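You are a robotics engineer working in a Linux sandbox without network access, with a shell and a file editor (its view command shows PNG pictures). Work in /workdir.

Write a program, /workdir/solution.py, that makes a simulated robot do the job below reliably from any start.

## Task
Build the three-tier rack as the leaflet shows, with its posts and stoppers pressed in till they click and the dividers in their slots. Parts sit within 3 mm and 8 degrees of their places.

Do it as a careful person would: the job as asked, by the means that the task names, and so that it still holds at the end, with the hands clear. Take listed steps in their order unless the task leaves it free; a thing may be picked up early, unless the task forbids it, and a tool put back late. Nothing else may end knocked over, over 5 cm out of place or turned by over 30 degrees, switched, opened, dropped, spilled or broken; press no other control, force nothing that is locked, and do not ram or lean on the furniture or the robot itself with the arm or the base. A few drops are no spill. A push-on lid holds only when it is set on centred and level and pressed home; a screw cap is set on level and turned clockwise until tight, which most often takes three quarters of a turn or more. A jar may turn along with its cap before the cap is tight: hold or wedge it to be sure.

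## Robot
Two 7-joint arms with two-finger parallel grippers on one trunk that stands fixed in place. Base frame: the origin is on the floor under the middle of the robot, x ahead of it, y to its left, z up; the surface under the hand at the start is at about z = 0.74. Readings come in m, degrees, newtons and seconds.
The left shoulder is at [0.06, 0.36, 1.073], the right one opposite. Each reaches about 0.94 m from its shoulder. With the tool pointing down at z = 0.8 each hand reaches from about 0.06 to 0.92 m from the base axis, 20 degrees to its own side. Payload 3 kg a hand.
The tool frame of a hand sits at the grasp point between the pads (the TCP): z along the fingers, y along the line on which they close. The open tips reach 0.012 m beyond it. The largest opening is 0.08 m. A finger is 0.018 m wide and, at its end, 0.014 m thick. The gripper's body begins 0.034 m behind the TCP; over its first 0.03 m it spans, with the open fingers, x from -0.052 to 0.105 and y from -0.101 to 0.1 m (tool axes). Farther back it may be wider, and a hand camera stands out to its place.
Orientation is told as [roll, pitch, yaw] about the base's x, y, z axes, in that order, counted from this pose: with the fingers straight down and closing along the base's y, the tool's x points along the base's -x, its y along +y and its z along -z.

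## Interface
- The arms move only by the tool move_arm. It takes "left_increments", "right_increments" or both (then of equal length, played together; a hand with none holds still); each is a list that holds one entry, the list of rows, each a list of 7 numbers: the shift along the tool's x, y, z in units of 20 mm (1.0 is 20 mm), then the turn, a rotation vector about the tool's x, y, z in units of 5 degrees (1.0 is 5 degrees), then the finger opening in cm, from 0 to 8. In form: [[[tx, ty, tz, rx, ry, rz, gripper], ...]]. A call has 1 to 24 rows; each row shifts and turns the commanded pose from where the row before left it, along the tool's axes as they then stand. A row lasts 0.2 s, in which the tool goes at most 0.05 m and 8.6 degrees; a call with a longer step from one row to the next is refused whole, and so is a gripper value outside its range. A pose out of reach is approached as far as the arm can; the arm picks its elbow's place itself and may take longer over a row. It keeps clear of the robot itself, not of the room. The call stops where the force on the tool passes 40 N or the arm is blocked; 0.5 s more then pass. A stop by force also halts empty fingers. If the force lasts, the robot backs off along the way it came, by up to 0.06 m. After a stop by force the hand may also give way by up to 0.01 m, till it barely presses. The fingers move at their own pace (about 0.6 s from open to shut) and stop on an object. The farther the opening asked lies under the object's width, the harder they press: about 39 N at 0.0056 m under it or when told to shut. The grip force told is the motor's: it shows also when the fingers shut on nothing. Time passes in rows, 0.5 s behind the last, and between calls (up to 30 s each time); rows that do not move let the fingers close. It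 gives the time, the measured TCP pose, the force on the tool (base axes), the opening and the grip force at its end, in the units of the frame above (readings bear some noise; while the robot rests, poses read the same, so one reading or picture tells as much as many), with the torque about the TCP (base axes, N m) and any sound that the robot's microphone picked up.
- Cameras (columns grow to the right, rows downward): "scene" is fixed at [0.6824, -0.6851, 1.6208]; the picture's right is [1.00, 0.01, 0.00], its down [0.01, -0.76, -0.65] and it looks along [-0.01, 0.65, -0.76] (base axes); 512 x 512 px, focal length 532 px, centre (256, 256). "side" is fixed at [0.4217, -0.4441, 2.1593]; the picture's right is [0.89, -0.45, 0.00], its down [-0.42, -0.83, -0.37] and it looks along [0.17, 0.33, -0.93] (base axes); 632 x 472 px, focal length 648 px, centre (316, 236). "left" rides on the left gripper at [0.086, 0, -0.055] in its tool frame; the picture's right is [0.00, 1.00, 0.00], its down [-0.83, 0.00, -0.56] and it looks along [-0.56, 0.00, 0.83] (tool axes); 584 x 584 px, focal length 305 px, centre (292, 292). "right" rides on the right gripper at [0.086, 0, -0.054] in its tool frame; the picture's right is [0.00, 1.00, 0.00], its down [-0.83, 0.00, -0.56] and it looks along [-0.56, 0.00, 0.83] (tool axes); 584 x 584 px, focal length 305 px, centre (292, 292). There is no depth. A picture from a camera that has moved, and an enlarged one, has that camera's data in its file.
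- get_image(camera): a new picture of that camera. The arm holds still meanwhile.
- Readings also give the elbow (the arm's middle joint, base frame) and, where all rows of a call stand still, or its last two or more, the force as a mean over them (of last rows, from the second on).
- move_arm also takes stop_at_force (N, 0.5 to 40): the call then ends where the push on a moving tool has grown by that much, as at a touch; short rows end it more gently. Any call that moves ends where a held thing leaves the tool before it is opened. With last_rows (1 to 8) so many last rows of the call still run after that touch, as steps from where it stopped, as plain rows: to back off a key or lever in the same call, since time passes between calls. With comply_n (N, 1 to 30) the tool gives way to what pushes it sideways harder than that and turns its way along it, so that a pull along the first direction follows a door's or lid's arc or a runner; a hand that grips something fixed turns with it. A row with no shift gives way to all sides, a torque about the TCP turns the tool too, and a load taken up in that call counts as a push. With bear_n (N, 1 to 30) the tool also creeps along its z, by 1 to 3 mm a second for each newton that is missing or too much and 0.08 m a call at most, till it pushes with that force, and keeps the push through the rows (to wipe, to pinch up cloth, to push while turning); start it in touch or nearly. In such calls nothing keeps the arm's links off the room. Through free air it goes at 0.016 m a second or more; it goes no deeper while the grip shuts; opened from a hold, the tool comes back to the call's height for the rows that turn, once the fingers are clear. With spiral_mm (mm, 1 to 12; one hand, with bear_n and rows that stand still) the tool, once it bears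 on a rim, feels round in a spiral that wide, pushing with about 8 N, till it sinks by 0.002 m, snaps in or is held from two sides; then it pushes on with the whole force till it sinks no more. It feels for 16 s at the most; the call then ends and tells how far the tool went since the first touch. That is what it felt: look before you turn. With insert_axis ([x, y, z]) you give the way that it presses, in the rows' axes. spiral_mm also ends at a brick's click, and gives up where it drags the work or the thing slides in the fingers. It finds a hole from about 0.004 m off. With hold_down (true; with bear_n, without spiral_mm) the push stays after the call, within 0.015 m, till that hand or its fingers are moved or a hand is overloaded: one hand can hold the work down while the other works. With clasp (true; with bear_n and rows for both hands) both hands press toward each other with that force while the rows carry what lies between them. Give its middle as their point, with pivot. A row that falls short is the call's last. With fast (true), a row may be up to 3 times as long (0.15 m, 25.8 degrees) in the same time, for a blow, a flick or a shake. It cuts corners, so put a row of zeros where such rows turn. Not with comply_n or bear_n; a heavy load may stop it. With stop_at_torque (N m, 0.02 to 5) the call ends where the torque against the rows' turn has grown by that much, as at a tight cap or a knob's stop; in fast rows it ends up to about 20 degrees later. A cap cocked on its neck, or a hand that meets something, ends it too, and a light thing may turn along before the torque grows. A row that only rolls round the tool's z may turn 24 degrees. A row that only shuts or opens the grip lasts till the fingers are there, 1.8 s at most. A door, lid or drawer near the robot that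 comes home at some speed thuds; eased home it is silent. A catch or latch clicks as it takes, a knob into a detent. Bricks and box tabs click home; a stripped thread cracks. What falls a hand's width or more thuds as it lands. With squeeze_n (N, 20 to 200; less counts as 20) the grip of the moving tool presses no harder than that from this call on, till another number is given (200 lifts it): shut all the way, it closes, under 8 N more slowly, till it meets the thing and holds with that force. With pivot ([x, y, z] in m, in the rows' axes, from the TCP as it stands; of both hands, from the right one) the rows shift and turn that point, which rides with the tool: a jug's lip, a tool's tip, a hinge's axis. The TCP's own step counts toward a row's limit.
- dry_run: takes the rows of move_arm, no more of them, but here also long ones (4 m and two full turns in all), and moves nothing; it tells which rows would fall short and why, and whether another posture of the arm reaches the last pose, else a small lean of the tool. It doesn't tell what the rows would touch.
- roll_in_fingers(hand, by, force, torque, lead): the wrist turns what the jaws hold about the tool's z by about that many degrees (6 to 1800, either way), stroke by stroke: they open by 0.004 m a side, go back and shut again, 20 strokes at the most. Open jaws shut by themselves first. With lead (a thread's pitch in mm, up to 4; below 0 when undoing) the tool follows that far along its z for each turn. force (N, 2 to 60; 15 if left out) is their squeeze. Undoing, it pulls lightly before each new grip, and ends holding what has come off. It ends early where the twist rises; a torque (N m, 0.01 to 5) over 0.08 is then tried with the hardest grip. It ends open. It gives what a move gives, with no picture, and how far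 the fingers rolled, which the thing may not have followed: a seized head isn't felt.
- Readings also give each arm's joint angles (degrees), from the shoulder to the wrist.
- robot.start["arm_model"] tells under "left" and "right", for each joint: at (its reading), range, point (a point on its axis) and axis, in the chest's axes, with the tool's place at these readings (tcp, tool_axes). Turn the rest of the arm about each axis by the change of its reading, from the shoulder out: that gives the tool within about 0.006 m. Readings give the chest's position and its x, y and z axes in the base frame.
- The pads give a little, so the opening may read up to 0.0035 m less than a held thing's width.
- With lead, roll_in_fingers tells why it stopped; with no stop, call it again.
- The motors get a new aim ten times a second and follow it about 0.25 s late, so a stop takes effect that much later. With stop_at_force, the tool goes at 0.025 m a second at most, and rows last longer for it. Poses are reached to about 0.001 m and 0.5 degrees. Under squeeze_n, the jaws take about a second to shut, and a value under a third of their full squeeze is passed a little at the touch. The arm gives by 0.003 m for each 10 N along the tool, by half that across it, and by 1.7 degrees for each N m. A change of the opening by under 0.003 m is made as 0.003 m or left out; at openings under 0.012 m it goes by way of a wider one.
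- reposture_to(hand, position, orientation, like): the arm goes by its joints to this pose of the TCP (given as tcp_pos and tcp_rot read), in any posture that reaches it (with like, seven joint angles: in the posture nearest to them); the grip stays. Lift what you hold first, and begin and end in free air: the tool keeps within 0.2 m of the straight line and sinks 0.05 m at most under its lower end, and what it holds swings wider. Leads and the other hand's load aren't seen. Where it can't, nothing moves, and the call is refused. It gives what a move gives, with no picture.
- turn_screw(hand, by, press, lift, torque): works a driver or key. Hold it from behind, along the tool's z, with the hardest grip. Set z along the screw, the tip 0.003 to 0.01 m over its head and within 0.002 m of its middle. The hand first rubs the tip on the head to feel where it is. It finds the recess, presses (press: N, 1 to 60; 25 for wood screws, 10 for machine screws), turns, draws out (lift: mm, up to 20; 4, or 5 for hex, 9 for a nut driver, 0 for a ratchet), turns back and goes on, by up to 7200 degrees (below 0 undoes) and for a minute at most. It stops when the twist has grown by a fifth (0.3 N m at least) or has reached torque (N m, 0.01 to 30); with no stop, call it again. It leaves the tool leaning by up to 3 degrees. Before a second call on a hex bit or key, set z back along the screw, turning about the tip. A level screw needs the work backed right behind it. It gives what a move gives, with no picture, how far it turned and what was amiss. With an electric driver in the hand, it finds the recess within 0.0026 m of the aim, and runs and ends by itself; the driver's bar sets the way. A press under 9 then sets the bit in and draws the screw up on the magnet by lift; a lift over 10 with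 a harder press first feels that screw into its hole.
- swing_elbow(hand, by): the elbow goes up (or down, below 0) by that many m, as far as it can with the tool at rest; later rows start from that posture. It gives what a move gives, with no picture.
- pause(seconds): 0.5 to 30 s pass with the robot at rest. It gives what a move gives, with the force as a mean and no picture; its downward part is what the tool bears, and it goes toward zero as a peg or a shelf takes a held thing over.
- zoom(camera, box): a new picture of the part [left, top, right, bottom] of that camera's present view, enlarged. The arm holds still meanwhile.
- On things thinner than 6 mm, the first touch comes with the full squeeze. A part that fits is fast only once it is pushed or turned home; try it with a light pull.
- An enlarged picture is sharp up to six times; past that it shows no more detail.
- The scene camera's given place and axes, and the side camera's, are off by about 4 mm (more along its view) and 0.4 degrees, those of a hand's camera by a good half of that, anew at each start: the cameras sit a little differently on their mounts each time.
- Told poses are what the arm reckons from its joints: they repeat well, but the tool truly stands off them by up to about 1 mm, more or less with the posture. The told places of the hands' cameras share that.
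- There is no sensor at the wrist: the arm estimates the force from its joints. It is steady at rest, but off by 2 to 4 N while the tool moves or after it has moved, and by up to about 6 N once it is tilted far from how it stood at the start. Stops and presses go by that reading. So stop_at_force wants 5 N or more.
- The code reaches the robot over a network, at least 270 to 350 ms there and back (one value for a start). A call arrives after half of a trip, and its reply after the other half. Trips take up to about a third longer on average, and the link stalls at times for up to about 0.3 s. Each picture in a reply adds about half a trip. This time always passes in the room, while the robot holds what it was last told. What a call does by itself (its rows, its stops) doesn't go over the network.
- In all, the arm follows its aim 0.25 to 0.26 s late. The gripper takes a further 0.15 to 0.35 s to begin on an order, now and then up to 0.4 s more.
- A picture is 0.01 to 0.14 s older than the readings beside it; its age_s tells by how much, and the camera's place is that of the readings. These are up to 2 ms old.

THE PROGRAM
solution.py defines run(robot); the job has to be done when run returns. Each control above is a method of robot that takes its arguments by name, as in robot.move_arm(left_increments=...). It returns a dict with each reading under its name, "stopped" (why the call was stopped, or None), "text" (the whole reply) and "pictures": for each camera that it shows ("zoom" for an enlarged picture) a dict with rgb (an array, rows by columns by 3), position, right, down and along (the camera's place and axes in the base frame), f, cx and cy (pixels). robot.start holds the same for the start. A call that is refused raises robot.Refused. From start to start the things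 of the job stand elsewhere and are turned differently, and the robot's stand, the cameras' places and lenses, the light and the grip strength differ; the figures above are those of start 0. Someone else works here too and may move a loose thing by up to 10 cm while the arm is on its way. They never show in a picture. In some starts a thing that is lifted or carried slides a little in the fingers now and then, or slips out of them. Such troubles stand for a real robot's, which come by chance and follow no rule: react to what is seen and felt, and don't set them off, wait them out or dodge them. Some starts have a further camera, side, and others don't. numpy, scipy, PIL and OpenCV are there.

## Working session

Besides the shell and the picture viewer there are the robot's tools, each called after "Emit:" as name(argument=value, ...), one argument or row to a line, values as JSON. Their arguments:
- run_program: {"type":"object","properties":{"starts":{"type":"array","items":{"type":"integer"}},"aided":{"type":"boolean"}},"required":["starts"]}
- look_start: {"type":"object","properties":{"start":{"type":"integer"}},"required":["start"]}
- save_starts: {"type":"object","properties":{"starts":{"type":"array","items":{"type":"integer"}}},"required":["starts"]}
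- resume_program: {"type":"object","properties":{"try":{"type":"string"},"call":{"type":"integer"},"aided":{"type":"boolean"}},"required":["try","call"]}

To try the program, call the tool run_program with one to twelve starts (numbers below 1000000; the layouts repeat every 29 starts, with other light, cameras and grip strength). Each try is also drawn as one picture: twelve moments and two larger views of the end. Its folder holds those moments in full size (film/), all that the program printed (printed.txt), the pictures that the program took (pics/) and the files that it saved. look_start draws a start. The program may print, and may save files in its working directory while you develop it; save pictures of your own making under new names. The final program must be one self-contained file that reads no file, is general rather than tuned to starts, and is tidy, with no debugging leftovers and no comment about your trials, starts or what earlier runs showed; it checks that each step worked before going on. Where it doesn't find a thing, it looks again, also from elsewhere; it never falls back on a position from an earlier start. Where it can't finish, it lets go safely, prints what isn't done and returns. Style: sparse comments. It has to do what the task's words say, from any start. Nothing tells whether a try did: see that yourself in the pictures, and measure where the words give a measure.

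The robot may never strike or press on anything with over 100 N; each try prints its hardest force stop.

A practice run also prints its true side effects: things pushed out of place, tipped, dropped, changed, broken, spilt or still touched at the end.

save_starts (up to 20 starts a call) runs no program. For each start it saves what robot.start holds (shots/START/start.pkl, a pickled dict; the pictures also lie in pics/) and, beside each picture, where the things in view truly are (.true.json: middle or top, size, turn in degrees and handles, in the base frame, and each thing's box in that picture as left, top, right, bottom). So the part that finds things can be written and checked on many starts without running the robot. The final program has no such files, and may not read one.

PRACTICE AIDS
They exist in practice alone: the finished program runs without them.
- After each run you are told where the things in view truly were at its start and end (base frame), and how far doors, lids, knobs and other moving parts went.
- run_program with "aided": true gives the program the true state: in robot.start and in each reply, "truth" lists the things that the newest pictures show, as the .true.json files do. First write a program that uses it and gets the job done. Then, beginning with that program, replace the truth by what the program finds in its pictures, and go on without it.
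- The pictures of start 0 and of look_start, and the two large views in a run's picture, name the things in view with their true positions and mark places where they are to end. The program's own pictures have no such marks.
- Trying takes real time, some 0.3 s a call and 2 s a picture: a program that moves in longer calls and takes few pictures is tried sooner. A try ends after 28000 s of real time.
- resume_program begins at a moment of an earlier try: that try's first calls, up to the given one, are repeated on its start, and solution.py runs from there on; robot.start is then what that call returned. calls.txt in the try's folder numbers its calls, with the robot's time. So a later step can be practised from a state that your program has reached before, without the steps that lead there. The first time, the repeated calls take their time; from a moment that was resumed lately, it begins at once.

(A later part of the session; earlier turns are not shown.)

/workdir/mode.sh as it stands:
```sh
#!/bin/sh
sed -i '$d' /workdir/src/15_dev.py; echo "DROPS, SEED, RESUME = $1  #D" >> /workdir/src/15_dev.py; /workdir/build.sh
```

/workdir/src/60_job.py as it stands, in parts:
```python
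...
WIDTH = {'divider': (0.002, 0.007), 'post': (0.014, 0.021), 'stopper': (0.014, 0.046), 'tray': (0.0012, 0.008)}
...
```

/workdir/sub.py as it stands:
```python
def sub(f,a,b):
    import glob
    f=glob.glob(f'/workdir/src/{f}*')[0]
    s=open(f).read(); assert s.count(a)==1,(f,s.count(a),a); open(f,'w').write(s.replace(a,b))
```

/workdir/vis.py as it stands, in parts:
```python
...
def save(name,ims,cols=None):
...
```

```bash
cd /workdir && grep -B9 "TROUBLE the fingers missed" runs/059_start284/log.txt | cut -c1-200 | sed -n 1,45p; python3 - <<'E'
from PIL import Image
ns=['v001_search','v003_at_post','v004_at_post','v008_at_post']
a=Image.open('runs/059_start284/v001_search.jpg'); W=Image.new('RGB',(1752,1168)); W.paste(a,(0,0))
for k,n in enumerate(ns[1:]): W.paste(Image.open(f'runs/059_start284/{n}.jpg').crop((0,0,584,584)),(584*k,584))
W.save('/tmp/a.png')
E
grep -n "^def \|^class \|    def " solution.py | sed -n 1,400p | awk -F: '{printf "%s:%s; ", $1,$2}' | sed 's/  */ /g'
```

```text
      t393 l (0.6830 -0.0150 0.8503 -138.8 0.0 12.0) err [0.2, 0.2, 0.3] [0.0, 0.0, -0.0] F [0.1, -1.7, 1.0] w 0.08 q [32, 45, 1, 85, -17, 48, -95] elbow  
   confirm white post 0.91 moved [0.8, -0.0, -0.0] lean 119 turn -0.0
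   picture v004_at_post
   grip (0.6837 -0.0150 0.8054 -138.9 0.0 12.0) 0.029 cost 10.69
      t395 l (0.6829 -0.0150 0.8473 -138.8 0.0 12.1) err [0.1, 0.2, 0.3] [0.0, 0.0, 0.1] F [-0.5, -2.4, 0.6] w 0.0295 q [32, 46, 1, 85, -17, 47, -94]   
      t397 l (0.6829 -0.0150 0.8474 -138.8 0.0 12.1) err [-0.8, -0.0, -0.0] [0.1, 0.0, 0.1] F [-0.5, -2.3, 0.6] w 0.0295 q [32, 46, 1, 85, -17, 47, -94]   
      t398 l (0.6836 -0.0155 0.8386 -138.8 0.0 12.1) err [-0.1, -0.5, 0.2] [0.1, 0.0, 0.1] F [-0.3, -1.8, -0.5] w 0.0295 q [32, 47, 1, 85, -17, 47, -94]   
      t400 l (0.6838 -0.0150 0.8058 -138.8 0.0 12.1) err [0.1, -0.0, 0.4] [0.1, 0.0, 0.1] F [-0.8, -0.5, 0.9] w 0.0295 q [32, 50, 1, 84, -18, 44, -94] {'stop_at_force': 10}  
      t401 l (0.6837 -0.0150 0.8057 -138.8 0.0 12.1) err [-0.0, -0.0, 0.1] [0.0, 0.0, 0.1] F [-0.8, -0.5, 0.8] w 0.0106 q [32, 50, 1, 84, -18, 44, -94]   
TROUBLE the fingers missed the white post 
--
      t450 l (0.6834 -0.0154 0.8510 -138.5 -0.1 30.1) err [-0.3, -0.4, -0.4] [0.3, -0.1, 0.1] F [-2.0, -0.9, 2.3] w 0.0792 q [42, 46, -7, 87, -35, 47, -78]   
   confirm white post 0.91 moved [0.1, -0.3, 0.5] lean 119 turn -0.0
   picture v006_at_post
   grip (0.6838 -0.0152 0.8064 -138.9 0.0 30.0) 0.029 cost 12.54
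      t453 l (0.6832 -0.0150 0.8476 -138.9 -0.1 30.1) err [-0.4, 0.1, -0.7] [-0.2, -0.1, 0.1] F [-1.5, -1.3, 3.8] w 0.0295 q [42, 46, -7, 87, -35, 46, -78]   
      t454 l (0.6835 -0.0151 0.8485 -138.9 -0.1 30.1) err [-0.3, 0.1, 0.1] [-0.1, -0.1, 0.1] F [-1.7, -1.1, 2.6] w 0.0295 q [42, 46, -7, 87, -35, 46, -78]   
      t455 l (0.6841 -0.0148 0.8395 -138.8 -0.1 30.1) err [0.3, 0.4, 0.1] [0.0, -0.1, 0.1] F [-1.3, -0.8, 1.4] w 0.0295 q [41, 47, -7, 87, -35, 46, -78]   
      t457 l (0.6840 -0.0152 0.8063 -138.9 -0.1 30.1) err [0.2, 0.0, -0.1] [-0.1, -0.1, 0.1] F [0.0, -1.4, 2.3] w 0.0295 q [43, 50, -9, 86, -34, 43, -77] {'stop_at_force': 10}  
      t459 l (0.6839 -0.0154 0.8066 -138.9 -0.1 30.1) err [0.0, -0.2, 0.2] [-0.0, -0.1, 0.1] F [-0.1, -1.9, 3.1] w 0.0106 q [43, 50, -9, 86, -34, 43, -77]   
TROUBLE the fingers missed the white post 
--
      t503 r (0.6834 -0.0147 0.8501 41.1 -0.1 -12.2) err [-0.4, 0.5, -0.3] [-0.0, -0.1, -0.2] F [1.6, 0.2, -1.7] w 0.08 q [32, 40, -4, 98, 9, 30, -19]   
   confirm white post 0.75 moved [-1.1, -1.4, -0.6] lean 118 turn -1.0
   picture v008_at_post
   grip (0.6823 -0.0161 0.8054 40.1 0.0 -12.0) 0.029 cost 13.39
      t506 r (0.6838 -0.0149 0.8468 41.1 -0.1 -12.2) err [0.2, 0.2, -0.5] [-0.0, -0.1, -0.1] F [0.8, 0.2, 0.1] w 0.0291 q [32, 40, -3, 98, 9, 30, -19]   
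      t507 r (0.6825 -0.0163 0.8481 40.1 -0.2 -11.7) err [0.2, -0.2, 0.7] [-0.1, -0.2, 0.3] F [0.5, 0.7, 0.6] w 0.0291 q [32, 40, -4, 98, 9, 31, -18]   
      t508 r (0.6823 -0.0159 0.8387 40.1 -0.2 -11.8) err [0.0, 0.2, 0.3] [-0.1, -0.2, 0.2] F [0.2, 0.7, 0.0] w 0.0291 q [32, 41, -4, 98, 9, 30, -18]   
      t510 r (0.6818 -0.0163 0.8058 40.1 -0.1 -12.2) err [-0.5, -0.2, 0.4] [-0.1, -0.1, -0.2] F [0.9, 1.1, 1.2] w 0.0291 q [32, 44, -3, 97, 9, 26, -18] {'stop_at_force': 10}  
      t512 r (0.6816 -0.0160 0.8059 40.2 0.3 -12.1) err [-0.5, 0.2, 0.3] [0.0, 0.3, -0.0] F [0.8, 0.8, -0.9] w 0.0106 q [31, 44, -3, 97, 10, 27, -19]   
TROUBLE the fingers missed the white post 
--
      t589 r (0.6823 -0.0163 0.8500 39.9 -0.1 12.3) err [0.0, -0.2, 0.2] [-0.2, -0.1, 0.3] F [-0.8, -0.3, 2.0] w 0.0798 q [28, 52, 2, 70, -4, 70, -8]   
   confirm white post 0.82 moved [0.5, -0.1, -0.0] lean 118 turn -1.3
   picture v011_at_post
   grip (0.6822 -0.0155 0.8019 38.8 0.0 22.0) 0.029 cost 14.48
      t591 r (0.6824 -0.0164 0.8472 40.0 -0.1 12.2) err [0.1, -0.2, 0.3] [-0.0, -0.1, 0.1] F [0.1, -0.3, 0.7] w 0.0291 q [28, 52, 2, 70, -4, 70, -8]   
      t593 r (0.6821 -0.0153 0.8437 38.9 -0.1 21.7) err [-0.1, 0.2, -0.2] [0.1, -0.1, -0.3] F [-0.8, -2.0, -0.4] w 0.0291 q [29, 63, 2, 50, -5, 88, -8]   
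      t594 r (0.6822 -0.0153 0.8350 39.0 0.1 22.1) err [0.0, 0.2, 0.1] [0.2, 0.1, 0.1] F [-0.3, -0.4, 1.0] w 0.0291 q [29, 65, 2, 48, -5, 89, -8]   
      t596 r (0.6823 -0.0155 0.8019 39.0 0.0 22.1) err [0.1, -0.0, 0.0] [0.2, 0.0, 0.1] F [0.0, -1.2, 1.0] w 0.0291 q [29, 68, 2, 47, -5, 87, -8] {'stop_at_force': 10}  
      t598 r (0.6823 -0.0154 0.8021 39.0 0.0 22.0) err [0.1, 0.1, 0.2] [0.1, -0.0, -0.0] F [0.0, -1.4, 1.6] w 0.0108 q [29, 68, 2, 47, -5, 87, -8]   
TROUBLE the fingers missed the white post 
--
   picture v015_at_post
28:def pose(place=(0, 0, 0), turn=None); 36:def spin(vector); 40:def flat(x, y, z, yaw=0.0); 44:def inverse(frame); 48:def apply(frame, points); 52:def unit(vector); 56:def square(vectors, to); 60:def between(first, second); 64:def wrap(angle, period=360); 68:def heading(vector); 72:def lean(frame); 76:class Solid; 79: def __init__(self, points); 85: def entry(self, origin, rays); 99: def cloud(self, spacing); 107:def block(xs, ys, zs); 111:def turned(profile, x=0.0, y=0.0); 117:def wall(along, across, side); 134:class Thing; 137: def __init__(self, kind, colour, frame); 144: def middle(self); 148: def upright(self); 151: def __str__(self); 160:def fingers(opening); 166:def ramp(value, zero, one); 170:def sample(image, pixels); 176:def nudge(frame, twist); 183:def spread(shift, turn); 187:def camera_pose(picture); 192:def chroma(rgb); 197:class Eye; 200: def __init__(self, picture); 207:class Shot; 208: def __init__(self, picture, eye, hands); 220: def pose(self); 223: def project(self, points); 228: def rays(self, pixels); 232: def within(self, pixels, margin=3); 235: def find_wood(self); 244: def likeness(self, colour); 268: def cast(self, rays, frame, solids); 273: def free_range(self, scene, colour); 286: def cover(self, bodies, grow=0);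 302: def outline(self, thing, scene, faint=False); 342: def edges(self, thing, scene, span, faint=False); 378:class Loose; 381: def __init__(self, things, frame, sigma); 385:def fit(shots, scene, groups, spans=(6, 3, 1.5), drifts=None, trim=None, faint=False); 395: def lever(points, across, frame); 457:def cell_of(points); 462:def disc(radius); 467:def chart(shots, colour, heights, hidden=()); 485:def peaks(image, length, width, margin, turns, count, least); 506:def level_trays(shots, colour, height); 512:def centred(kind, colour, middle, turn); 518:def moved(thing, shift); 522:def lying(kind, middle, bearing, tipped=90); 527:def readings(kind, colour, clump); 543:def shadowed(shots, scene, thing); 574:def levelled(divider, floor); 587:def resting(thing, shift=8.0, rise=0.3, tilt=0.05); 597:class Bench; 600: def __init__(self); 607: def scene(self); 610: def loose(self, *kinds); 613: def tray(self, colour); 616: def load(self, tray); 619: def from_rack(self, thing); 623: def in_front(self, point); 627: def heights(self, things); 643: def ground(self, x, y); 650: def margin(self, stopper); 657: def best_of(self, shots, guesses, instead=None, **freedom); 667: def admit(self, shots, guesses, least, **freedom); 672: def buried(self, thing, others); 675: def confirm(self, shots, thing); 688: def stack(self, thing); 692: def move(self, thing, frame); 698: def missing(self, kind); 701: def find_trays(self, shots, least=0.5); 707: def top_tier(self); 710: def move_rack(self, tier, frame); 714: def find_rack(self, shots); 727: def free_holes(self, kind); 734: def find_standing(self, shots); 746: def check_holes(self, shots); 752: def taken(self, x, y, kind); 755: def find_kit(self); 773: def find_leaflet(self, shots); 784: def find_table(self, shots); 788: def find_stoppers(self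, shots); 806: def clumps(self, shots, colour); 837: def find_missing(self, shots, spot); 850: def find_strays(self, shots); 884:class Trouble(Exception); 888:class Shortfall(Trouble); 889: def __init__(self, arm); 893:def frames(stances); 902:def stance_of(tool, yaw); 908:def raised(stance, height); 912:def paced(path, step, turn=7.5); 922:def rows_along(path, opening); 929:class Arm; 930: def __init__(self, robot, side); 946: def read(self, reply); 955: def follow(self, path, **options); 976: def check_grip(self, gone=False); 986: def line(self, goal, step=0.02, **options); 989: def go(self, path); 994: def go_on(self, path); 1000: def miss(self, goal); 1004: def settle(self, goal); 1012: def lower(self, depth, force, step); 1015: def lift(self, height, step=0.01); 1018: def press(self); 1025: def ease(self); 1031: def grip(self, opening); 1038: def take(self, thing, clearance); 1042: def release(self, opening); 1046: def linkage(self, joints); 1056: def offset(self, joints, goal); 1062: def solved(self, joints, goal, free=1); 1071: def reposture(self, stance, like); 1083: def raise_elbow(self, slack); 1090: def stray(angles); 1103: def glide(self, path); 1114: def untangle(self); 1122: def shot(self, about=None, size=None); 1136: def posture(self, stances); 1162: def unwound(self, stances); 1168: def strain(self, stances, rise=0.0); 1180: def aimed(self, point, yaw, pitch, distance, gaze=34); 1186: def bulk(self, stances); 1197: def gap(self, stances); 1202: def hides(self, points, cameras); 1209: def forearm(self, stances); 1225:def finger_cloud(opening, stride=1); 1230:def hand_cloud(opening, held=None, hold=None); 1234:def carried(stances, cloud); 1239:class Room; 1242: def __init__(self, bench, things); 1257: def sunk(level, points); 1260: def clears(self, arm, stances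); 1264: def sift(self, arm, stances, openings, costs, slack); 1272: def crowding(self, stance, opening); 1283: def in_sight(self, camera, point); 1287: def route(self, arm, start, goal, cloud, level=False); 1311:def sweep(legs, step); 1317:def backed(stance, distance); 1322:def pinches(frame, points, opening, pitches=PITCHES); 1328:def overhang(pitch); 1333:def fan(thing, points, yaws, opening); 1340:def grips(thing); 1358:def seizes(thing); 1386:def presses(thing); 1402:def dragged(arm, thing, shift, room); 1418:def towed(arm, posts, shift, before, after); 1432:def squared(thing, yaw); 1440:def alike(kind, goal, cost=0.0); 1445:def setting(arm, hold, opening, goals, room, yaw, limit=np.inf, slack=0.0); 1461:class Plan; 1471:def planned(arm, thing, ways, goals, before, after, near=None, limit=np.inf, extra=0.0); 1498:def handover(giver, goals, room); 1542:class GiveUp(Exception); 1546:class Worker; 1549: def __init__(self, robot); 1554: def room(self, without=None); 1560: def way(arm, goal, room); 1568: def fly(arm, way); 1574: def park(self, arm); 1579: def travel(self, arm, goal); 1588: def look(self, arm, point, turn, pitch, distance=0.27); 1605: def look_round(self, x, y); 1610: def survey(self); 1639: def search(self, spots); 1652: def hunt(self, kind); 1660: def review(self); 1678: def find_rack(self); 1681: def lose(self, thing); 1686: def confirm(self, arm, thing); 1696: def choose(self, things, ways, goals, before=None, after=None); 1711: def grasp(self, plan); 1748: def pick(self, plan); 1763: def hover(self, arm, pick, height); 1769: def watch(self, arm, point); 1802: def inspect(self, arm, tier, point, watched); 1830: def aim(self, arm, goals); 1836: def lay(self, arm, goals); 1853: def draw_in(self, arm); 1866: def drag(self, arm, thing, press, shift); 1878: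 def slide(self, arm, grip, opening, *shifts); 1894: def pass_over(self, giver, goals); 1933: def place(self, arm, goals, tier); 1939: def stance(height, offset=(0, 0)); 1942: def height(); 1976: def leave(arm, tier, seat); 1983: def press_in(self, thing, tier, seat); 1994: def seated(self, shots, thing, tilt=2.7); 2005:class Job(Worker); 2010: def effort(self, frame); 2018: def covered(self, frame, size=(0.135, 0.105)); 2022: def toil(self, stopper, room=None); 2027: def places(self, room, xs, ys, yaws); 2035: def choose_site(self); 2053: def finished(self, site, parts); 2059: def spots(self, thing, later); 2079: def relay(self, things, sockets, later, below=np.inf); 2107: def work_free(self, thing); 2135: def retreats(self, thing, others); 2141: def strokes(start, nearest, bearings); 2163: def give_room(self, thing); 2188: def unslot(self, thing); 2202: def free_one(self, things, attempt=0); 2206: def fallen(self, kind); 2211: def clear_stoppers(self); 2228: def pull_in(self, stopper); 2232: def off_site(self); 2236: def move_base(self, goals); 2242: def make_way(self, stopper); 2257: def set_base(self); 2266: def bring_back(self); 2277: def open_seats(self, kind, tier); 2284: def fetch(self, kind, tier, goals); 2315: def fill(self, kind, colour); 2353: def put_back(self, arm); 2362: def recover(self, afresh); 2380: def persist(self, step, *arguments); 2391: def unfinished(self); 2395: def look_over(self); 2405: def build(self); 2415: def withdraw(self); 2430:def run(robot); 
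```

View /tmp/a.png

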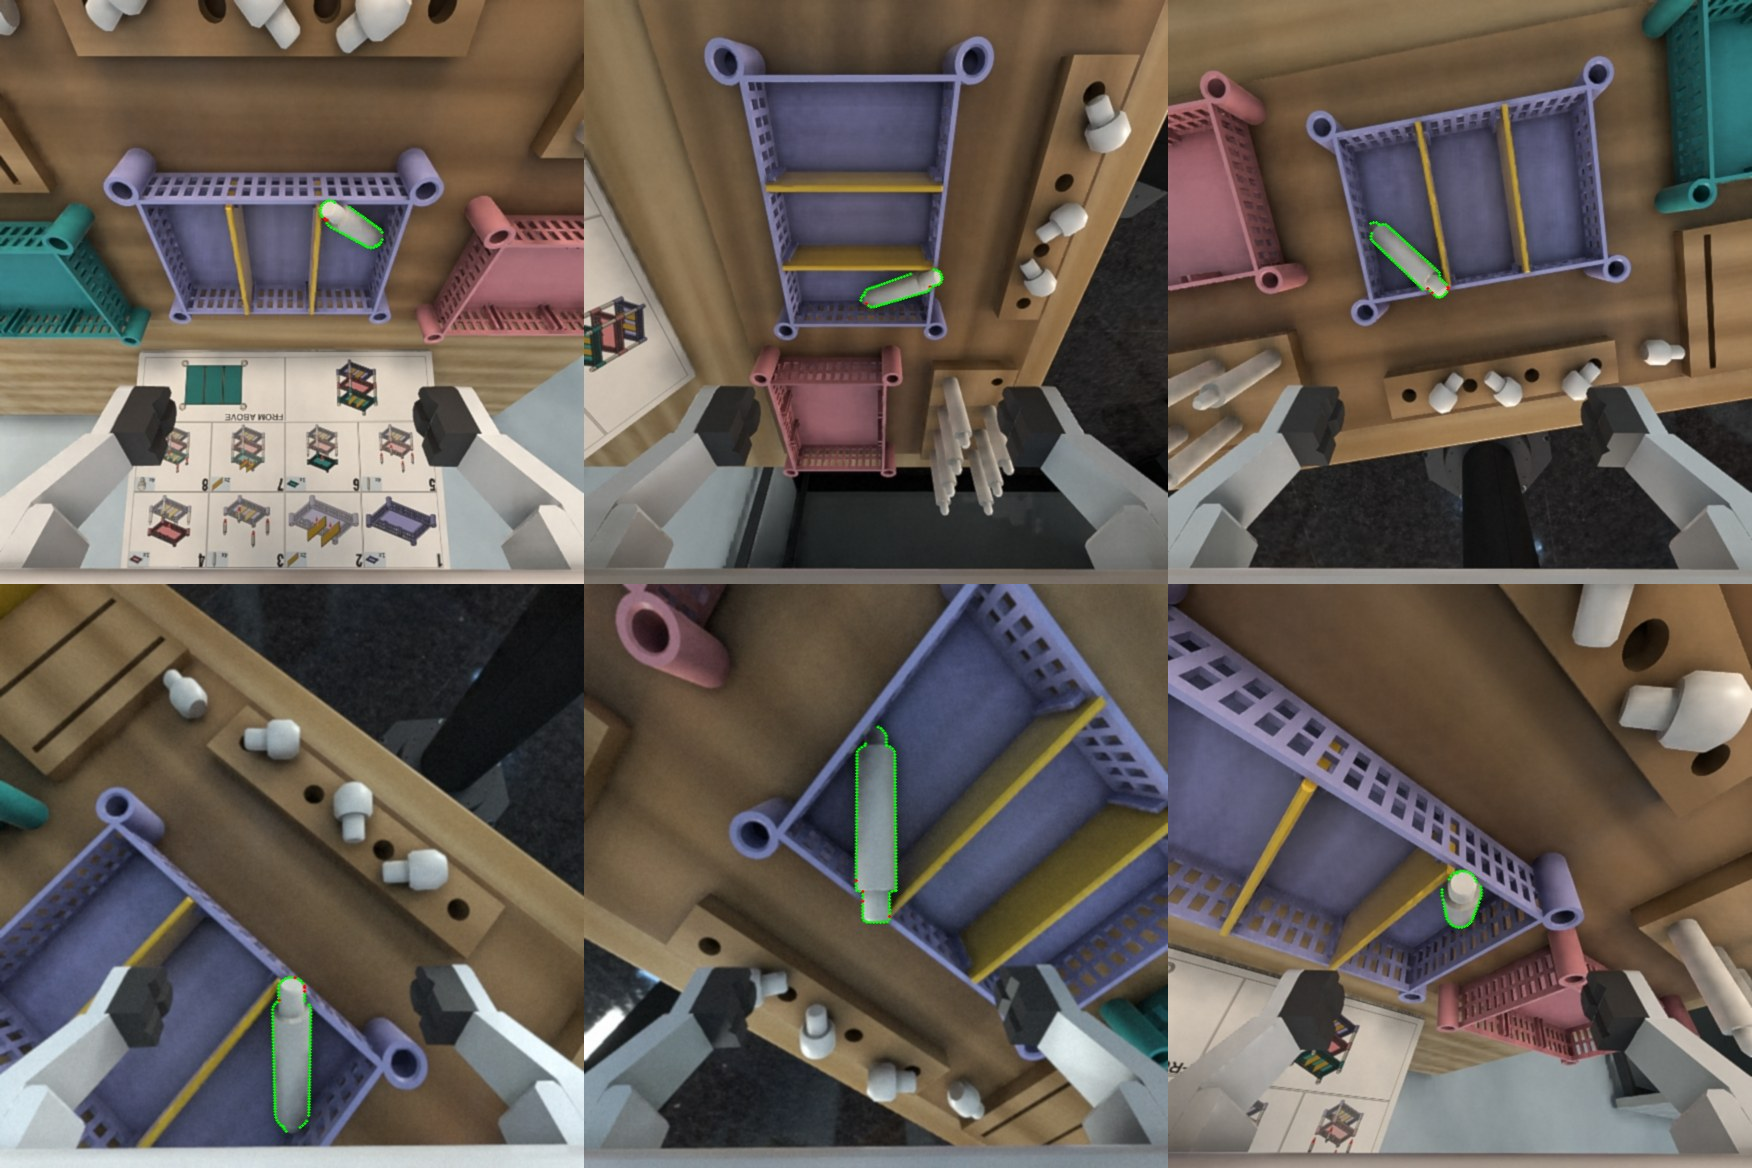

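```bash
cd /workdir && sed -n 8,27p solution.py; sed -n 122,158p solution.py; sed -n 955,985p solution.py; sed -n 1031,1045p solution.py; sed -n 1218,1285p solution.py; sed -n 1317,1400p solution.py; sed -n 1440,1496p solution.py; sed -n 1686,1768p solution.py; sed -n 1830,1852p solution.py; sed -n 2200,2210p solution.py
```

```text
from scipy import ndimage
from scipy.spatial import ConvexHull
from scipy.spatial.transform import Rotation

MM = 0.001
DEG = np.pi / 180
UP = np.array([0.0, 0.0, 1.0])
DOWN = np.diag([-1.0, 1.0, -1.0])

TABLE = 0.740
BOARD = 0.749
HOLDER = 0.7645
TRAY_HEIGHT = 0.040
TIER = 0.105
PEG = 0.014
SOCKETS = [(x, y) for x in (-0.099, 0.099) for y in (-0.069, 0.069)]
SLOTS = (-0.031, 0.031)
TRAYS = ('lavender', 'pink', 'teal')



SHAPES = {
    'tray': [block((-89, 89), (-59, 59), (1, 4))]
            + [wall(*size, side) for size in ((93, 63), (63, 93)) for side in (-1, 1)]
            + [turned([(0, 10.5), (40, 10.5)], x, y) for x, y in SOCKETS],
    'divider': [Solid([np.array([a * (59.5 - cut), b * (1.9 - cut), 20 + c * (19 + cut)]) * MM
                       for a, b, c in itertools.product((-1, 1), repeat=3) for cut in (0, 1)])],
    'post': [turned([(0, 5), (1.5, 6), (14, 6)]), turned([(14, 9), (79, 9)]), turned([(79, 5), (88, 5), (91, 3)])],
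    'stopper': [turned([(0, 5), (1.5, 6), (14, 6)]), turned([(14, 9), (17, 11), (28, 11), (33, 7)])],
}


class Thing:
    """A part of the kit. Its frame lies at its underside, or at the tip of its lower peg."""

    def __init__(self, kind, colour, frame):
        self.kind, self.colour, self.pose = kind, colour, frame
        self.solids = SHAPES[kind]
        self.tray = None
        self.failed, self.laid = [], []

    @property
    def middle(self):
        return apply(self.pose, UP * {'post': 0.0455, 'stopper': 0.0225}.get(self.kind, 0.02))

    @property
    def upright(self):
        return lean(self.pose) < 40

    def __str__(self):
        return f'{self.colour} {self.kind}'


PALM = [block((-20, 20), (-101, 101), (-110, -34)), block((-52, -20), (-17, 17), (-85, -46))]
WRIST = [block((75, 110), (-13, 13), (-84, -50)), block((20, 100), (-13, 13), (-105, -70)),
         turned([(-270, 48), (-110, 48)]), turned([(-160, 30), (-116, 30)], -0.043, 0.043)]

    def follow(self, path, **options):
        """Plays a path that begins at the present stance. Gives the reason if it was stopped."""
        rows = rows_along(path, self.opening)
        for first in range(0, len(rows), 24):
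            try:
                reply = self.robot.move_arm(**{f'{self.side}_increments': [rows[first:first + 24]]}, **options)
            except self.robot.Refused as refusal:
                raise Trouble(f'a move was refused: {refusal}') from None
            self.read(reply)
            self.other.read(reply)
            self.clicked |= any(word in reply['text'] for word in ('snap', 'click'))
            aim = path[min(first + 24, len(rows))]
            # The joints move in small steps, so only a part of a small error is taken up.
            share = 1 if reply['stopped'] or self.miss(aim) > 2.5 * MM else 0.35
            self.stance = aim + share * (stance_of(self.tool, aim[3]) - aim)
            self.check_grip('left the tool' in (reply['stopped'] or ''))
            self.other.check_grip()
            if reply['stopped']:
                return reply['stopped']
        return None

    def check_grip(self, gone=False):
        if self.held and (gone and not self.clicked or self.width < 1.2 * MM):
            self.dropped, self.held = self.held, None
            raise Trouble(f'the {self.dropped} slipped out')
        if self.held and self.held.kind == 'post' and self.held.upright and self.width < 0.012:
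            slid = SHAPES['post'][1].points[:, 2].max() - apply(inverse(self.hold), fingers(0)[0].points)[:, 2].min()
            if slid > 0.008:
                self.hold = self.hold @ pose(-slid * UP)
                raise Trouble(f'the {self.held} has slid down to its pin')

    def grip(self, opening):
        self.opening = opening
        # A stop by force halts the fingers, so the order is then given again.
        for _ in range(2):
            if not self.follow(np.array([self.stance, self.stance])):
                return

    def take(self, thing, clearance):
        """Notes how a thing is held, and the opening that lets it go."""
        self.held, self.hold, self.clearance, self.clicked = thing, inverse(self.tool) @ thing.pose, clearance, False

    def release(self, opening):
        self.held = None
        self.grip(opening)

          for kind, solids in SHAPES.items()}
PITCHES = (0, -12, 12, -22, 22, -30, 30, -38, 38, -45, 45)
SLACK = 5 * MM
LIFT = 0.02
LIKENESS = np.array([20, 20, 20, 0.05, 0, 0.05])


def finger_cloud(opening, stride=1):
    shift = np.multiply.outer(opening, [[0, 0.5, 0]])
    return np.concatenate([FINGERS[0, ::stride] - shift, FINGERS[1, ::stride] + shift], -2)


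def hand_cloud(opening, held=None, hold=None):
    return np.vstack([BODY, finger_cloud(opening, 5)] + ([apply(hold, CLOUDS[held.kind])] if held else []))


def carried(stances, cloud):
    tools = frames(stances)
    return cloud @ tools[:, :3, :3].transpose(0, 2, 1) + tools[:, None, :3, 3]


class Room:
    """The heights of everything on the table, grown by several margins. The hand comes and goes from above."""

    def __init__(self, bench, things):
        self.top = bench.heights(things)
        unknown = np.abs(FLOOR[..., 1] - bench.kit.pose[1, 3]) > 0.43 if bench.kit else True
        self.tight = cv2.dilate(self.top, disc(0.002))
        # A fingertip may brush a loose stopper, which gives way.
        fixed = bench.heights([thing for thing in things if thing not in bench.loose('stopper')])
        self.firm = np.maximum(cv2.dilate(fixed, disc(0.002)), cv2.erode(self.top, disc(0.002)))
        self.snug = cv2.dilate(self.top, disc(0.006))
        self.wide = cv2.dilate(np.maximum(self.top, np.float32(TABLE + 0.1) * unknown), disc(0.018))
        # A lost tray may lie on top of anything.
        self.wide += 0.08 * bool(bench.kit and bench.missing('tray'))
        self.broad = cv2.dilate(self.top, np.ones((61, 61), np.uint8))
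        self.known = {}

    @staticmethod
    def sunk(level, points):
        return (level[cell_of(points)] - points[..., 2]).max(-1)

    def clears(self, arm, stances):
        """At which of these stances the forearm keeps off everything."""
        return self.sunk(self.broad, arm.forearm(stances)) < -0.07

    def sift(self, arm, stances, openings, costs, slack):
        """The numbers of the stances that pass a quick test for room, the cheapest first."""
        order = np.argsort(costs)[:np.isfinite(costs).sum()]
        for batch in np.split(order, range(60, len(order), 300)) if len(order) else ():
            tips = carried(stances[batch], finger_cloud(openings[batch], 13))
            depth = np.maximum(self.sunk(self.firm, tips), self.sunk(self.snug, carried(stances[batch], BODY[::9])))
            yield from batch[(depth < slack) & self.clears(arm, stances[batch])]

    def crowding(self, stance, opening):
        """How far the hand has to be raised from a stance so as not to touch, and how cramped it then is."""
        key = (opening, *np.rint(stance * (1e4, 1e4, 1e4, 5, 5, 5)))
            tips, body = carried(stance, finger_cloud(opening))[0], carried(stance, BODY)[0]
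            rise = max(self.sunk(self.firm, tips) + 0.8 * MM, self.sunk(self.snug, body) + 3 * MM, 0)
            self.known[key] = rise, (300 * rise + 2 * (self.sunk(self.tight, tips) > rise)
                                     + 0.4 * ramp(self.sunk(self.snug, tips) - rise, 0, 0.006)
                                     + 0.8 * ramp(self.sunk(self.wide, body) - rise, -0.012, 0.02))

    def in_sight(self, camera, point):
        line = point + unit(camera - point) * np.arange(0.03, np.linalg.norm(camera - point), 0.005)[:, None]
        return self.sunk(self.tight, line) < 0
def backed(stance, distance):
    """A stance drawn back along the fingers."""
    return stance - np.pad(distance * frames(stance)[0, :3, 2], (0, 3))


def pinches(frame, points, opening, pitches=PITCHES):
    """Grips that close along a frame's y at these points of it (mm, with a cost), either way round."""
    for (*point, cost), turn, pitch in itertools.product(points, (0, 180), pitches):
        yield stance_of(frame @ frames([*np.multiply(point, MM), turn, 0, pitch])[0], 0.0), opening, cost


def overhang(pitch):
    """How far the fingers reach below the grasp point."""
    return 0.012 * np.cos(pitch * DEG) + 0.009 * abs(np.sin(pitch * DEG))


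def fan(thing, points, yaws, opening):
    """Grips on a round part at these points and yaws at every pitch, with the fingertips above its underside."""
    for ((x, y, z), cost), yaw, pitch in itertools.product(points, yaws, PITCHES):
        rise = 0 if thing.upright else max(overhang(pitch) + 1.6 * MM - RADIUS[thing.kind], 0)
        yield np.array([x, y, z + rise, yaw, 0, pitch]), opening, cost


def grips(thing):
    """Ways to take hold of a thing that leave it as it lies: the stance, the opening and a cost."""
    if thing.kind == 'tray':
        for turn, wall, cost in ((0, 61.5, 0), (180, 61.5, 0), (90, 91.5, 0.4), (270, 91.5, 0.4)):
            for opening in (0.022,) if lean(thing.pose) < 5 else (0.03, 0.04, 0.05):
                point = (0, wall, 30, cost + 20 * (opening - 0.022))
                yield from pinches(thing.pose @ flat(0, 0, 0, turn), [point], opening)
    elif thing.kind == 'divider':
        yield from pinches(thing.pose, [(x, 0, 32, abs(x) / 40) for x in range(-30, 31, 15)], 0.02)
    else:
        heights = {('post', True): ((69, 0), (74, 0.3)), ('post', False): ((62, 0), (50, 0.3), (72, 0.4), (40, 1)),
                   ('stopper', True): ((28, 0), (31, 0.5)),
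                   ('stopper', False): ((24, 0), (27, 0.15), (29, 0.4), (31, 0.8))}[thing.kind, thing.upright]
        bearing = heading(thing.pose[:3, 2])
        yield from fan(thing, [(apply(thing.pose, UP * height * MM), cost) for height, cost in heights],
                       range(0, 360, 15) if thing.upright else (bearing, bearing + 180), 2 * RADIUS[thing.kind] + 0.014)


def seizes(thing):
    """Grips on a part that only have to get it off its place. A stopper may turn between the pads."""
    if thing.upright or thing.kind == 'tray':
        yield from grips(thing)
    elif thing.kind == 'divider':
        face = thing.pose @ pose(0.02 * UP, spin([-np.sign(thing.pose[2, 1]) * 90 * DEG, 0, 0]))
        for (opening, cost), pitch in itertools.product(((0.05, 0), (0.046, 1)), PITCHES[:7]):
            points = [(side * x, 0, overhang(pitch) / MM - 2, cost + abs(x - 40) / 20 + abs(pitch) / 12)
                      for side in (-1, 1) for x in (30, 40, 50)]
            yield from pinches(face, points, opening, [pitch])
    else:
        middle, bearing = thing.middle, heading(thing.pose[:3, 2])
        offsets = np.linspace(-0.005, 0.005, 5) if thing.kind == 'stopper' else np.linspace(-0.04, 0.04, 9)
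        for turn in range(0, 360, 15 if thing.kind == 'stopper' else 180):
            frame = flat(*middle, bearing + turn)
            slope = (frame[:3, 0] @ thing.pose[:3, 2]) * thing.pose[2, 2]
            across = apply(inverse(frame) @ thing.pose, CLOUDS[thing.kind])[:, 1]
            awkward = np.interp(abs(wrap(turn, 180)), (0, 15, 30, 45, 60, 75, 90), (0, 0.9, 2.2, 5, 5.5, 3.5, 0.5))
            awkward *= 1 + 3 * max(thing.pose[2, 2], 0)
            # Taken end to end, a stopper springs out unless its peg is well on the pad.
            astray = np.abs(offsets - apply(inverse(frame), thing.pose[:3, 3])[0]) * (abs(wrap(turn, 180)) > 50)
            costs = awkward + 0.6 * np.abs(offsets) / offsets[-1] + 5 * ramp(astray, 0.007, 0.011)
            for play, extra in ((0.011, 0), (0.005, 0.5)):
                points = [(apply(frame, (x, (across.min() + across.max()) / 2, slope * x)), cost + extra)
                          for x, cost in zip(offsets, costs)]
                yield from fan(thing, points, [bearing + turn], np.ptp(across) + play)


def presses(thing):
    """Ways to rest the shut fingers on a part that lies: the stances and their costs."""
    cloud, long = apply(thing.pose, CLOUDS[thing.kind]), thing.pose[:3, 0 if thing.kind == 'divider' else 2]
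    turns = np.array([(0, 0, 0, yaw, 0, pitch) for yaw in range(0, 360, 15) for pitch in PITCHES], float)
    edges = np.column_stack([-0.009 * np.sign(turns[:, 5]), np.tile((0, 0.012), (len(turns), 1))])
    turns[:, :3] = -(frames(turns)[:, :3, :3] @ edges[..., None])[..., 0]
    stances, costs = [], []
    alongs = (0, -0.006, 0.006) if thing.kind == 'stopper' else (0, -0.02, 0.02, -0.035, 0.035)
    for along, aside in itertools.product(alongs, (0, -0.004, 0.004)):
        point = thing.middle + along * long + aside * unit(np.cross(UP, long))
        point[2] = cloud[np.linalg.norm(cloud[:, :2] - point[:2], axis=1) < 0.01, 2].max()
        stances.append(turns + np.pad(point, (0, 3)))
        costs.append(np.full(len(turns), 30 * abs(along) + 200 * abs(aside)))
    return np.vstack(stances), np.concatenate(costs)

def alike(kind, goal, cost=0.0):
    """Goals that look the same as this one."""
    return [(goal @ flat(0, 0, 0, turn), cost) for turn in (range(0, 360, 15) if kind in RADIUS else (0, 180))]


def setting(arm, hold, opening, goals, room, yaw, limit=np.inf, slack=0.0):
    """The cost, stance and goal of the best way to set down what is held like this."""
    targets, costs = (np.array(values) for values in zip(*goals))
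    stances = arm.unwound(stance_of(targets @ inverse(hold), 0.0))
    costs = costs + arm.strain(stances, 0.06) + np.abs(stances[:, 3] - yaw) / 300
    best = limit, None, None
    for k in room.sift(arm, stances, np.full(len(goals), opening), np.where(costs < limit, costs, np.inf), slack):
        if costs[k] >= best[0]:
            break
        rise, cost = room.crowding(stances[k], opening)
        if rise <= slack and costs[k] + cost + 1000 * rise < best[0]:
            best = costs[k] + cost + 1000 * rise, stances[k], targets[k]
    return best


@dataclass
class Plan:
    cost: float
    arm: Arm
    thing: Thing
    ways: object
    pick: np.ndarray
    opening: float
    goals: list


def planned(arm, thing, ways, goals, before, after, near=None, limit=np.inf, extra=0.0):
    """The best of these ways for an arm to take a thing in one room, and to set it at one of the goals in another."""
    picks, openings, costs = (np.array(values) for values in zip(*ways(thing)))
    picks = arm.unwound(picks)
    costs = costs + extra + arm.strain(picks, 0.1 if thing.kind == 'post' else 0.05)
    if near is not None:
        costs = costs + np.minimum(np.abs(picks - near) @ LIKENESS, 1.5)
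    for failed in thing.failed:
        costs = costs + 3 * ramp(np.abs(picks - failed) @ LIKENESS, 2, 0)
    best, least = None, min(cost for _, cost in goals) if goals else 0
    for k in before.sift(arm, picks, openings, costs, SLACK):
        if costs[k] + least >= limit:
            break
        rise, cost = before.crowding(picks[k], openings[k])
        pick, cost = raised(picks[k], rise), costs[k] + cost if rise < SLACK else np.inf
        if cost + least >= limit:
            continue
        if goals:
            turns = thing.kind in RADIUS and abs(frames(pick)[0, :3, 1] @ thing.pose[:3, 2]) < 0.77
            hold = inverse(frames(pick)[0]) @ (squared(thing, pick[3]) if turns else thing.pose)
            rest, place, _ = setting(arm, hold, openings[k], goals, after, pick[3], limit - cost)
            cost = np.inf if place is None else cost + rest
        if cost < limit:
            best, limit = Plan(cost, arm, thing, ways, pick, openings[k], goals), cost
    return best

    def confirm(self, arm, thing):
        shot = arm.shot()
        there = self.bench.confirm([shot], thing)
        if not there:
            if self.bench.load(thing):
                self.find_rack()
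            else:
                self.lose(thing)
            raise Trouble(f'the {thing} is not where it was')

    def choose(self, things, ways, goals, before=None, after=None):
        """The best plan for taking one of these things to one of these goals, if there is any."""
        before, best = before or self.room(), None
        for thing in things:
            later = after or (self.room(thing) if thing.kind == 'tray' else before)
            for arm in self.arms:
                extra = 0.0
                if thing.kind == 'post' and thing.upright:
                    # Posts beside the rack go first. The right arm reaches only the nearest, so they are kept for it.
                    extra = (4 * ramp(self.bench.from_rack(thing), 0.05, 0.08) + (arm is self.right)
                             + 20 * max(arm.sign * (other.middle - thing.middle)[1] for other in things))
                limit = best.cost if best else np.inf
                best = planned(arm, thing, ways, goals, before, later, None, limit, extra) or best
        return best

    def grasp(self, plan):
        arm, thing = plan.arm, plan.thing
        above = 0.06 if thing.kind == 'tray' else 0.045
        for _ in range(3):
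            arm.opening = 0.05 if thing.upright and thing.kind not in RADIUS else 0.08
            self.travel(arm, self.hover(arm, plan.pick, above))
            self.confirm(arm, thing)
            intended = plan.pick
            plan = planned(arm, thing, plan.ways, plan.goals, self.room(), self.room(thing), intended)
            if plan is None:
                thing.failed.append(intended)
                raise Trouble(f'the {thing} does not lie as it seemed')
            if arm.miss(self.hover(arm, plan.pick, above)) < 0.015:
                break
        thing.failed.append(plan.pick)
        arm.opening = plan.opening
        self.travel(arm, raised(arm.stance, -0.003))
        self.travel(arm, raised(plan.pick, above - 0.003))
        arm.settle(raised(plan.pick, above - 0.012))
        if arm.line(plan.pick, 0.005, stop_at_force=10) and arm.miss(plan.pick) > 4 * MM:
            raise Trouble(f'the fingers met something on the way to the {thing}')
        edgewise = thing.kind == 'divider' and not thing.upright
        if edgewise:
            arm.lower(0.003, 6, 0.001)
            arm.ease()
        arm.grip(0.0)
        narrowest, widest = (0.033, 0.0415) if edgewise else WIDTH[thing.kind]
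        if not narrowest < arm.width < widest:
            raise Trouble(f'the fingers missed the {thing}')
        thing.failed.clear()
        arm.origin = thing.pose
        aside = apply(inverse(arm.tool), plan.pick[:3]) * (1, 0, 1)
        if thing.kind in RADIUS and arm.width < 0.024:
            thing.pose = squared(thing, plan.pick[3])
        self.bench.move(thing, arm.tool @ pose(aside) @ inverse(frames(plan.pick)[0]) @ thing.pose)
        arm.take(thing, plan.opening)

    def pick(self, plan):
        """Lifts a part. If it slides at once, it is let down again to be taken anew."""
        arm = plan.arm
        self.grasp(plan)
        try:
            arm.lift(0.03, 0.008)
        except Trouble:
            if arm.held:
                arm.lower(0.03, 7, 0.003)
                arm.ease()
                arm.release(arm.clearance)
                self.bench.move(plan.thing, arm.origin)
            raise
        return arm

    def hover(self, arm, pick, height):
        """The stance above a grip at which the fingers can stand open."""
        room = self.room()
        tips = apply(frames(pick)[0], finger_cloud(arm.opening))
        return raised(pick, max(height, room.sunk(room.snug, tips) + 0.005))

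    def aim(self, arm, goals):
        _, stance, goal = setting(arm, arm.hold, arm.clearance, goals, self.room(), arm.stance[3], slack=SLACK)
        if goal is None:
            raise Trouble(f'the {arm.held} cannot be set down as it is held')
        return stance, goal

    def lay(self, arm, goals):
        """Sets the held part down on the table."""
        thing = arm.held
        stance, goal = self.aim(arm, goals)
        self.travel(arm, raised(stance, 0.025))
        arm.settle(raised(stance, 0.018))
        arm.line(raised(stance, -0.003), 0.003, stop_at_force=7)
        arm.ease()
        arm.release(arm.clearance)
        self.bench.move(thing, goal)
        thing.laid.append(thing.middle)
        arm.lift(0.035)
        self.travel(arm, raised(stance, 0.05))
        arm.opening = 0.08
        self.travel(arm, raised(stance, 0.06))
        self.confirm(arm, thing)

        return False

    def free_one(self, things, attempt=0):
        remedies = [self.give_room, self.work_free, self.unslot][::-1 if attempt % 3 == 2 else 1]
        return any(remedy(thing) for remedy in remedies for thing in things)

    def fallen(self, kind):
        """The parts of a kind that lie on their side, or only those that lie in the rack if there are any."""
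        things = [thing for thing in self.bench.loose(kind) if not thing.upright and kind != 'tray']
        return [thing for thing in things if not self.bench.from_rack(thing)] or things
```

```bash
cd /workdir && grep -n "WIDTH\|^RADIUS" solution.py; grep -n -A2 "^WIDTH" solution.py; sed -n 1432,1439p solution.py; sed -n 1933,1993p solution.py; sed -n 1802,1829p solution.py; cat sub.py; grep -n "narrowest" src/*.py
```

```text
451:RADIUS = {'post': 0.009, 'stopper': 0.011}
1533:WIDTH = {'divider': (0.002, 0.007), 'post': (0.014, 0.021), 'stopper': (0.014, 0.046), 'tray': (0.0012, 0.008)}
1737:        narrowest, widest = (0.033, 0.0415) if edgewise else WIDTH[thing.kind]
1887:            if arm.width > WIDTH['tray'][0]:
1919:            if WIDTH['divider'][0] < taker.width < WIDTH['divider'][1]:
1533:WIDTH = {'divider': (0.002, 0.007), 'post': (0.014, 0.021), 'stopper': (0.014, 0.046), 'tray': (0.0012, 0.008)}
1534-# How a part may have tipped (degrees) and slid down (mm) in the fingers.
1535-SLIPS = {'divider': [(0, 0), (0, 10), (0, 18)], 'post': [(0, 0), (-22, 0), (22, 0), (0, 14)], 'tray': [(0, 0), (0, 12)],
def squared(thing, yaw):
    """The pose that a round part takes when the pads turn it square to them."""
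    if thing.upright:
        return thing.pose @ flat(0, 0, 0, yaw - heading(thing.pose[:3, 0]))
    bearing = heading(-thing.pose[:3, 2])
    return lying(thing.kind, thing.middle, bearing + wrap(yaw - bearing, 180), lean(thing.pose)).pose


    def place(self, arm, goals, tier):
        """Fits the held part to its seat on a tier of the rack."""
        thing = arm.held
        first, goal = self.aim(arm, goals)
        seat, depth = inverse(tier.pose) @ goal, DEPTH[thing.kind]

        def stance(height, offset=(0, 0)):
            return stance_of(tier.pose @ seat @ pose((*offset, height)) @ inverse(arm.hold), first[3])

        def height():
            return thing.pose[2, 3] - (tier.pose @ seat)[2, 3]

        self.travel(arm, stance(depth + LIFT))
        point = goal[:3, 3] + UP * (depth + LIFT)
        watched = self.watch(arm, point)
        for offset in PECKS:
            for _ in range(0 if offset.any() else 3):
                if arm.miss(stance(depth + LIFT)) > 5 * MM:
                    arm.settle(stance(depth + LIFT))
                self.inspect(arm, tier, point, watched)
                if self.room().crowding(stance(0), 2 * RADIUS.get(thing.kind, 0))[0] > 2 * SLACK:
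                    raise Trouble(f'the {thing} has turned in the fingers')
                if arm.miss(stance(depth + LIFT)) < 5 * MM:
                    break
            arm.settle(stance(depth + 0.005, offset))
            arm.line(stance(-0.005, offset), 0.0025, stop_at_force=7)
            if arm.clicked or height() < (PEG / 2 if thing.kind in RADIUS else 3.5 * MM):
                break
            arm.lift(depth + 0.007 - height(), 0.008)
        else:
            raise Trouble(f'the {thing} does not go into its place')
        if thing.kind in RADIUS:
            arm.press()
            if not arm.clicked:
                raise Trouble(f'the {thing} does not click')
        self.leave(arm, tier, tier.pose @ seat)
        if thing.kind not in RADIUS:
            shots = [arm.shot()] + ([arm.other.shot(point, 0.3)] if watched else [])
            if not self.seated(shots, thing) and not self.seated(self.look_round(*thing.middle[:2]), thing):
                self.lose(thing)
                raise Trouble(f'the {thing} does not sit in its place')

    @staticmethod
    def leave(arm, tier, seat):
        thing = arm.held
        arm.ease()
        arm.release(arm.clearance)
        thing.pose, thing.tray = seat, tier
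        arm.lift(0.045, 0.012)

    def press_in(self, thing, tier, seat):
        """Presses home a part that has fallen into its socket, where it may have clicked already."""
        plan = self.choose([thing], grips, None)
        if plan is None:
            raise Trouble(f'the {thing} in the socket is out of reach')
        self.grasp(plan)
        plan.arm.press()
        if not plan.arm.clicked and thing.pose[2, 3] - seat[2, 3] > 3.5 * MM:
            raise Trouble(f'the {thing} does not click')
        self.leave(plan.arm, tier, seat)

    def inspect(self, arm, tier, point, watched):
        """Measures how the held part lies in the fingers, and where the tier stands."""
        thing, bench = arm.held, self.bench
        shots = [arm.shot()]
        if watched:
            shots.append(arm.other.shot(point, 0.16 if thing.kind in RADIUS else 0.3))
        play = spread((4, 0.2, 4), (0.1, 8, 0.1)) if thing.kind == 'divider' else spread((4, 0.6, 4), (1.5, 8, 1.5))
        former, results = tier.pose, []
        for tipped, slid in SLIPS[thing.kind]:
            thing.pose = pose(-slid * MM * UP) @ arm.tool @ pose(turn=spin([0, tipped * DEG, 0])) @ arm.hold
            for shot in shots:
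                shot.drift = np.eye(4)
            groups = [Loose([thing], arm.tool, play), Loose(bench.stack(tier), former, spread((4, 4, 0), (0, 0, 2)))]
            drifts = {shot: spread(1.5, 0.2) for shot in shots}
            quality = fit(shots, bench.scene, groups, (10, 6, 3, 2, 2), drifts, faint=True)
            results.append((quality[thing][1], thing.pose, quality[tier][1], tier.pose))
            bench.move(tier, former)
            if quality[thing][1] > 0.85:
                break
        share, thing.pose, tier_share, frame = max(results, key=lambda result: result[0] + 0.3 * result[2])
        if tier_share < 0.35:
            self.find_rack()
            raise Trouble(f'the {tier} is not where it was')
        if share < 0.25:
            raise Trouble(f'the {thing} does not lie in the fingers as expected')
        bench.move_rack(tier, frame)
        arm.take(thing, arm.clearance)

def sub(f,a,b):
    import glob
    f=glob.glob(f'/workdir/src/{f}*')[0]
    s=open(f).read(); assert s.count(a)==1,(f,s.count(a),a); open(f,'w').write(s.replace(a,b))
src/60_job.py:223:        narrowest, widest = (0.033, 0.0415) if edgewise else WIDTH[thing.kind]
src/60_job.py:224:        if not narrowest < arm.width < widest:
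```

```bash
cd /workdir && python3 - <<'E'
from sub import sub
sub('60_',"""else WIDTH[thing.kind]
        if not narrowest""","""else WIDTH[thing.kind]
        if thing.kind == 'post' and plan.ways is seizes and not thing.upright:
            # To be laid elsewhere, a fallen post may be taken by a thin end.
            narrowest = 0.007
        if not narrowest""")
E
./mode.sh "{}, 0, '/workdir/runs/055_start284'"
```

```text
2562 solution.py
```

Emit:
resume_program(
  try="055_start284",
  call=142,
)

```text
start 284: the program ran to its end; ended at 1263 s after 456 calls; force stops 0; side effects: none; picture: runs/060_start284/film.png
truly, at the start (base frame, m): lavender rack tray middle [0.745, -0.05, 0.769], turned -90.0 degrees; pink rack tray middle [0.783, 0.215, 0.769], turned -90.0 degrees; teal rack tray middle [0.79, -0.315, 0.769], turned -90.0 degrees; yellow divider middle [0.627, -0.24, 0.769], turned -90.0 degrees; yellow divider middle [0.627, -0.292, 0.769], turned -90.0 degrees; yellow divider middle [0.627, -0.344, 0.769], turned -90.0 degrees; yellow divider middle [0.627, -0.396, 0.769], turned -90.0 degrees; white rack post middle [0.59, 0.305, 0.796], turned 180.0 degrees; white rack post middle [0.59, 0.253, 0.796], turned 180.0 degrees; white rack post middle [0.59, 0.201, 0.796], turned 180.0 degrees; white rack post middle [0.59, 0.149, 0.796], turned 180.0 degrees; white rack post middle [0.645, 0.305, 0.796], turned 180.0 degrees; white rack post middle [0.645, 0.253, 0.796], turned 180.0 degrees; white rack post middle [0.645, 0.201, 0.796], turned 180.0 degrees; white rack post middle [0.645, 0.149, 0.796], turned 180.0 degrees; white corner stopper middle [0.562, 0.103, 0.76], turned 8.0 degrees
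truly, at the end (base frame, m): lavender rack tray middle [0.747, -0.049, 0.769], turned -91.0 degrees; pink rack tray middle [0.747, -0.05, 0.874], turned -91.0 degrees; teal rack tray middle [0.747, -0.05, 0.979], turned -91.0 degrees; yellow divider middle [0.747, -0.081, 0.773], turned -91.0 degrees; yellow divider middle [0.747, -0.019, 0.773], turned -91.0 degrees; yellow divider middle [0.747, -0.08, 0.983], turned -91.0 degrees; yellow divider middle [0.747, -0.019, 0.983], turned 89.0 degrees; white rack post middle [0.679, 0.05, 0.821], turned 179.0 degrees; white rack post middle [0.677, -0.148, 0.926], turned -162.0 degrees; white rack post middle [0.815, -0.149, 0.821], turned -21.0 degrees; white rack post middle [0.817, 0.049, 0.821], turned -152.0 degrees; white rack post middle [0.817, 0.048, 0.926], turned -91.0 degrees; white rack post middle [0.679, 0.05, 0.926], turned 179.0 degrees; white rack post middle [0.815, -0.15, 0.926], turned 153.0 degrees; white corner stopper middle [0.677, -0.148, 1.002], turned -96.0 degrees; white corner stopper middle [0.818, 0.048, 1.002], turned 68.0 degrees
Trying again, as the white post has slid down to its pin.
Trying again, as the teal tray slipped out.
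The rack is built.
```

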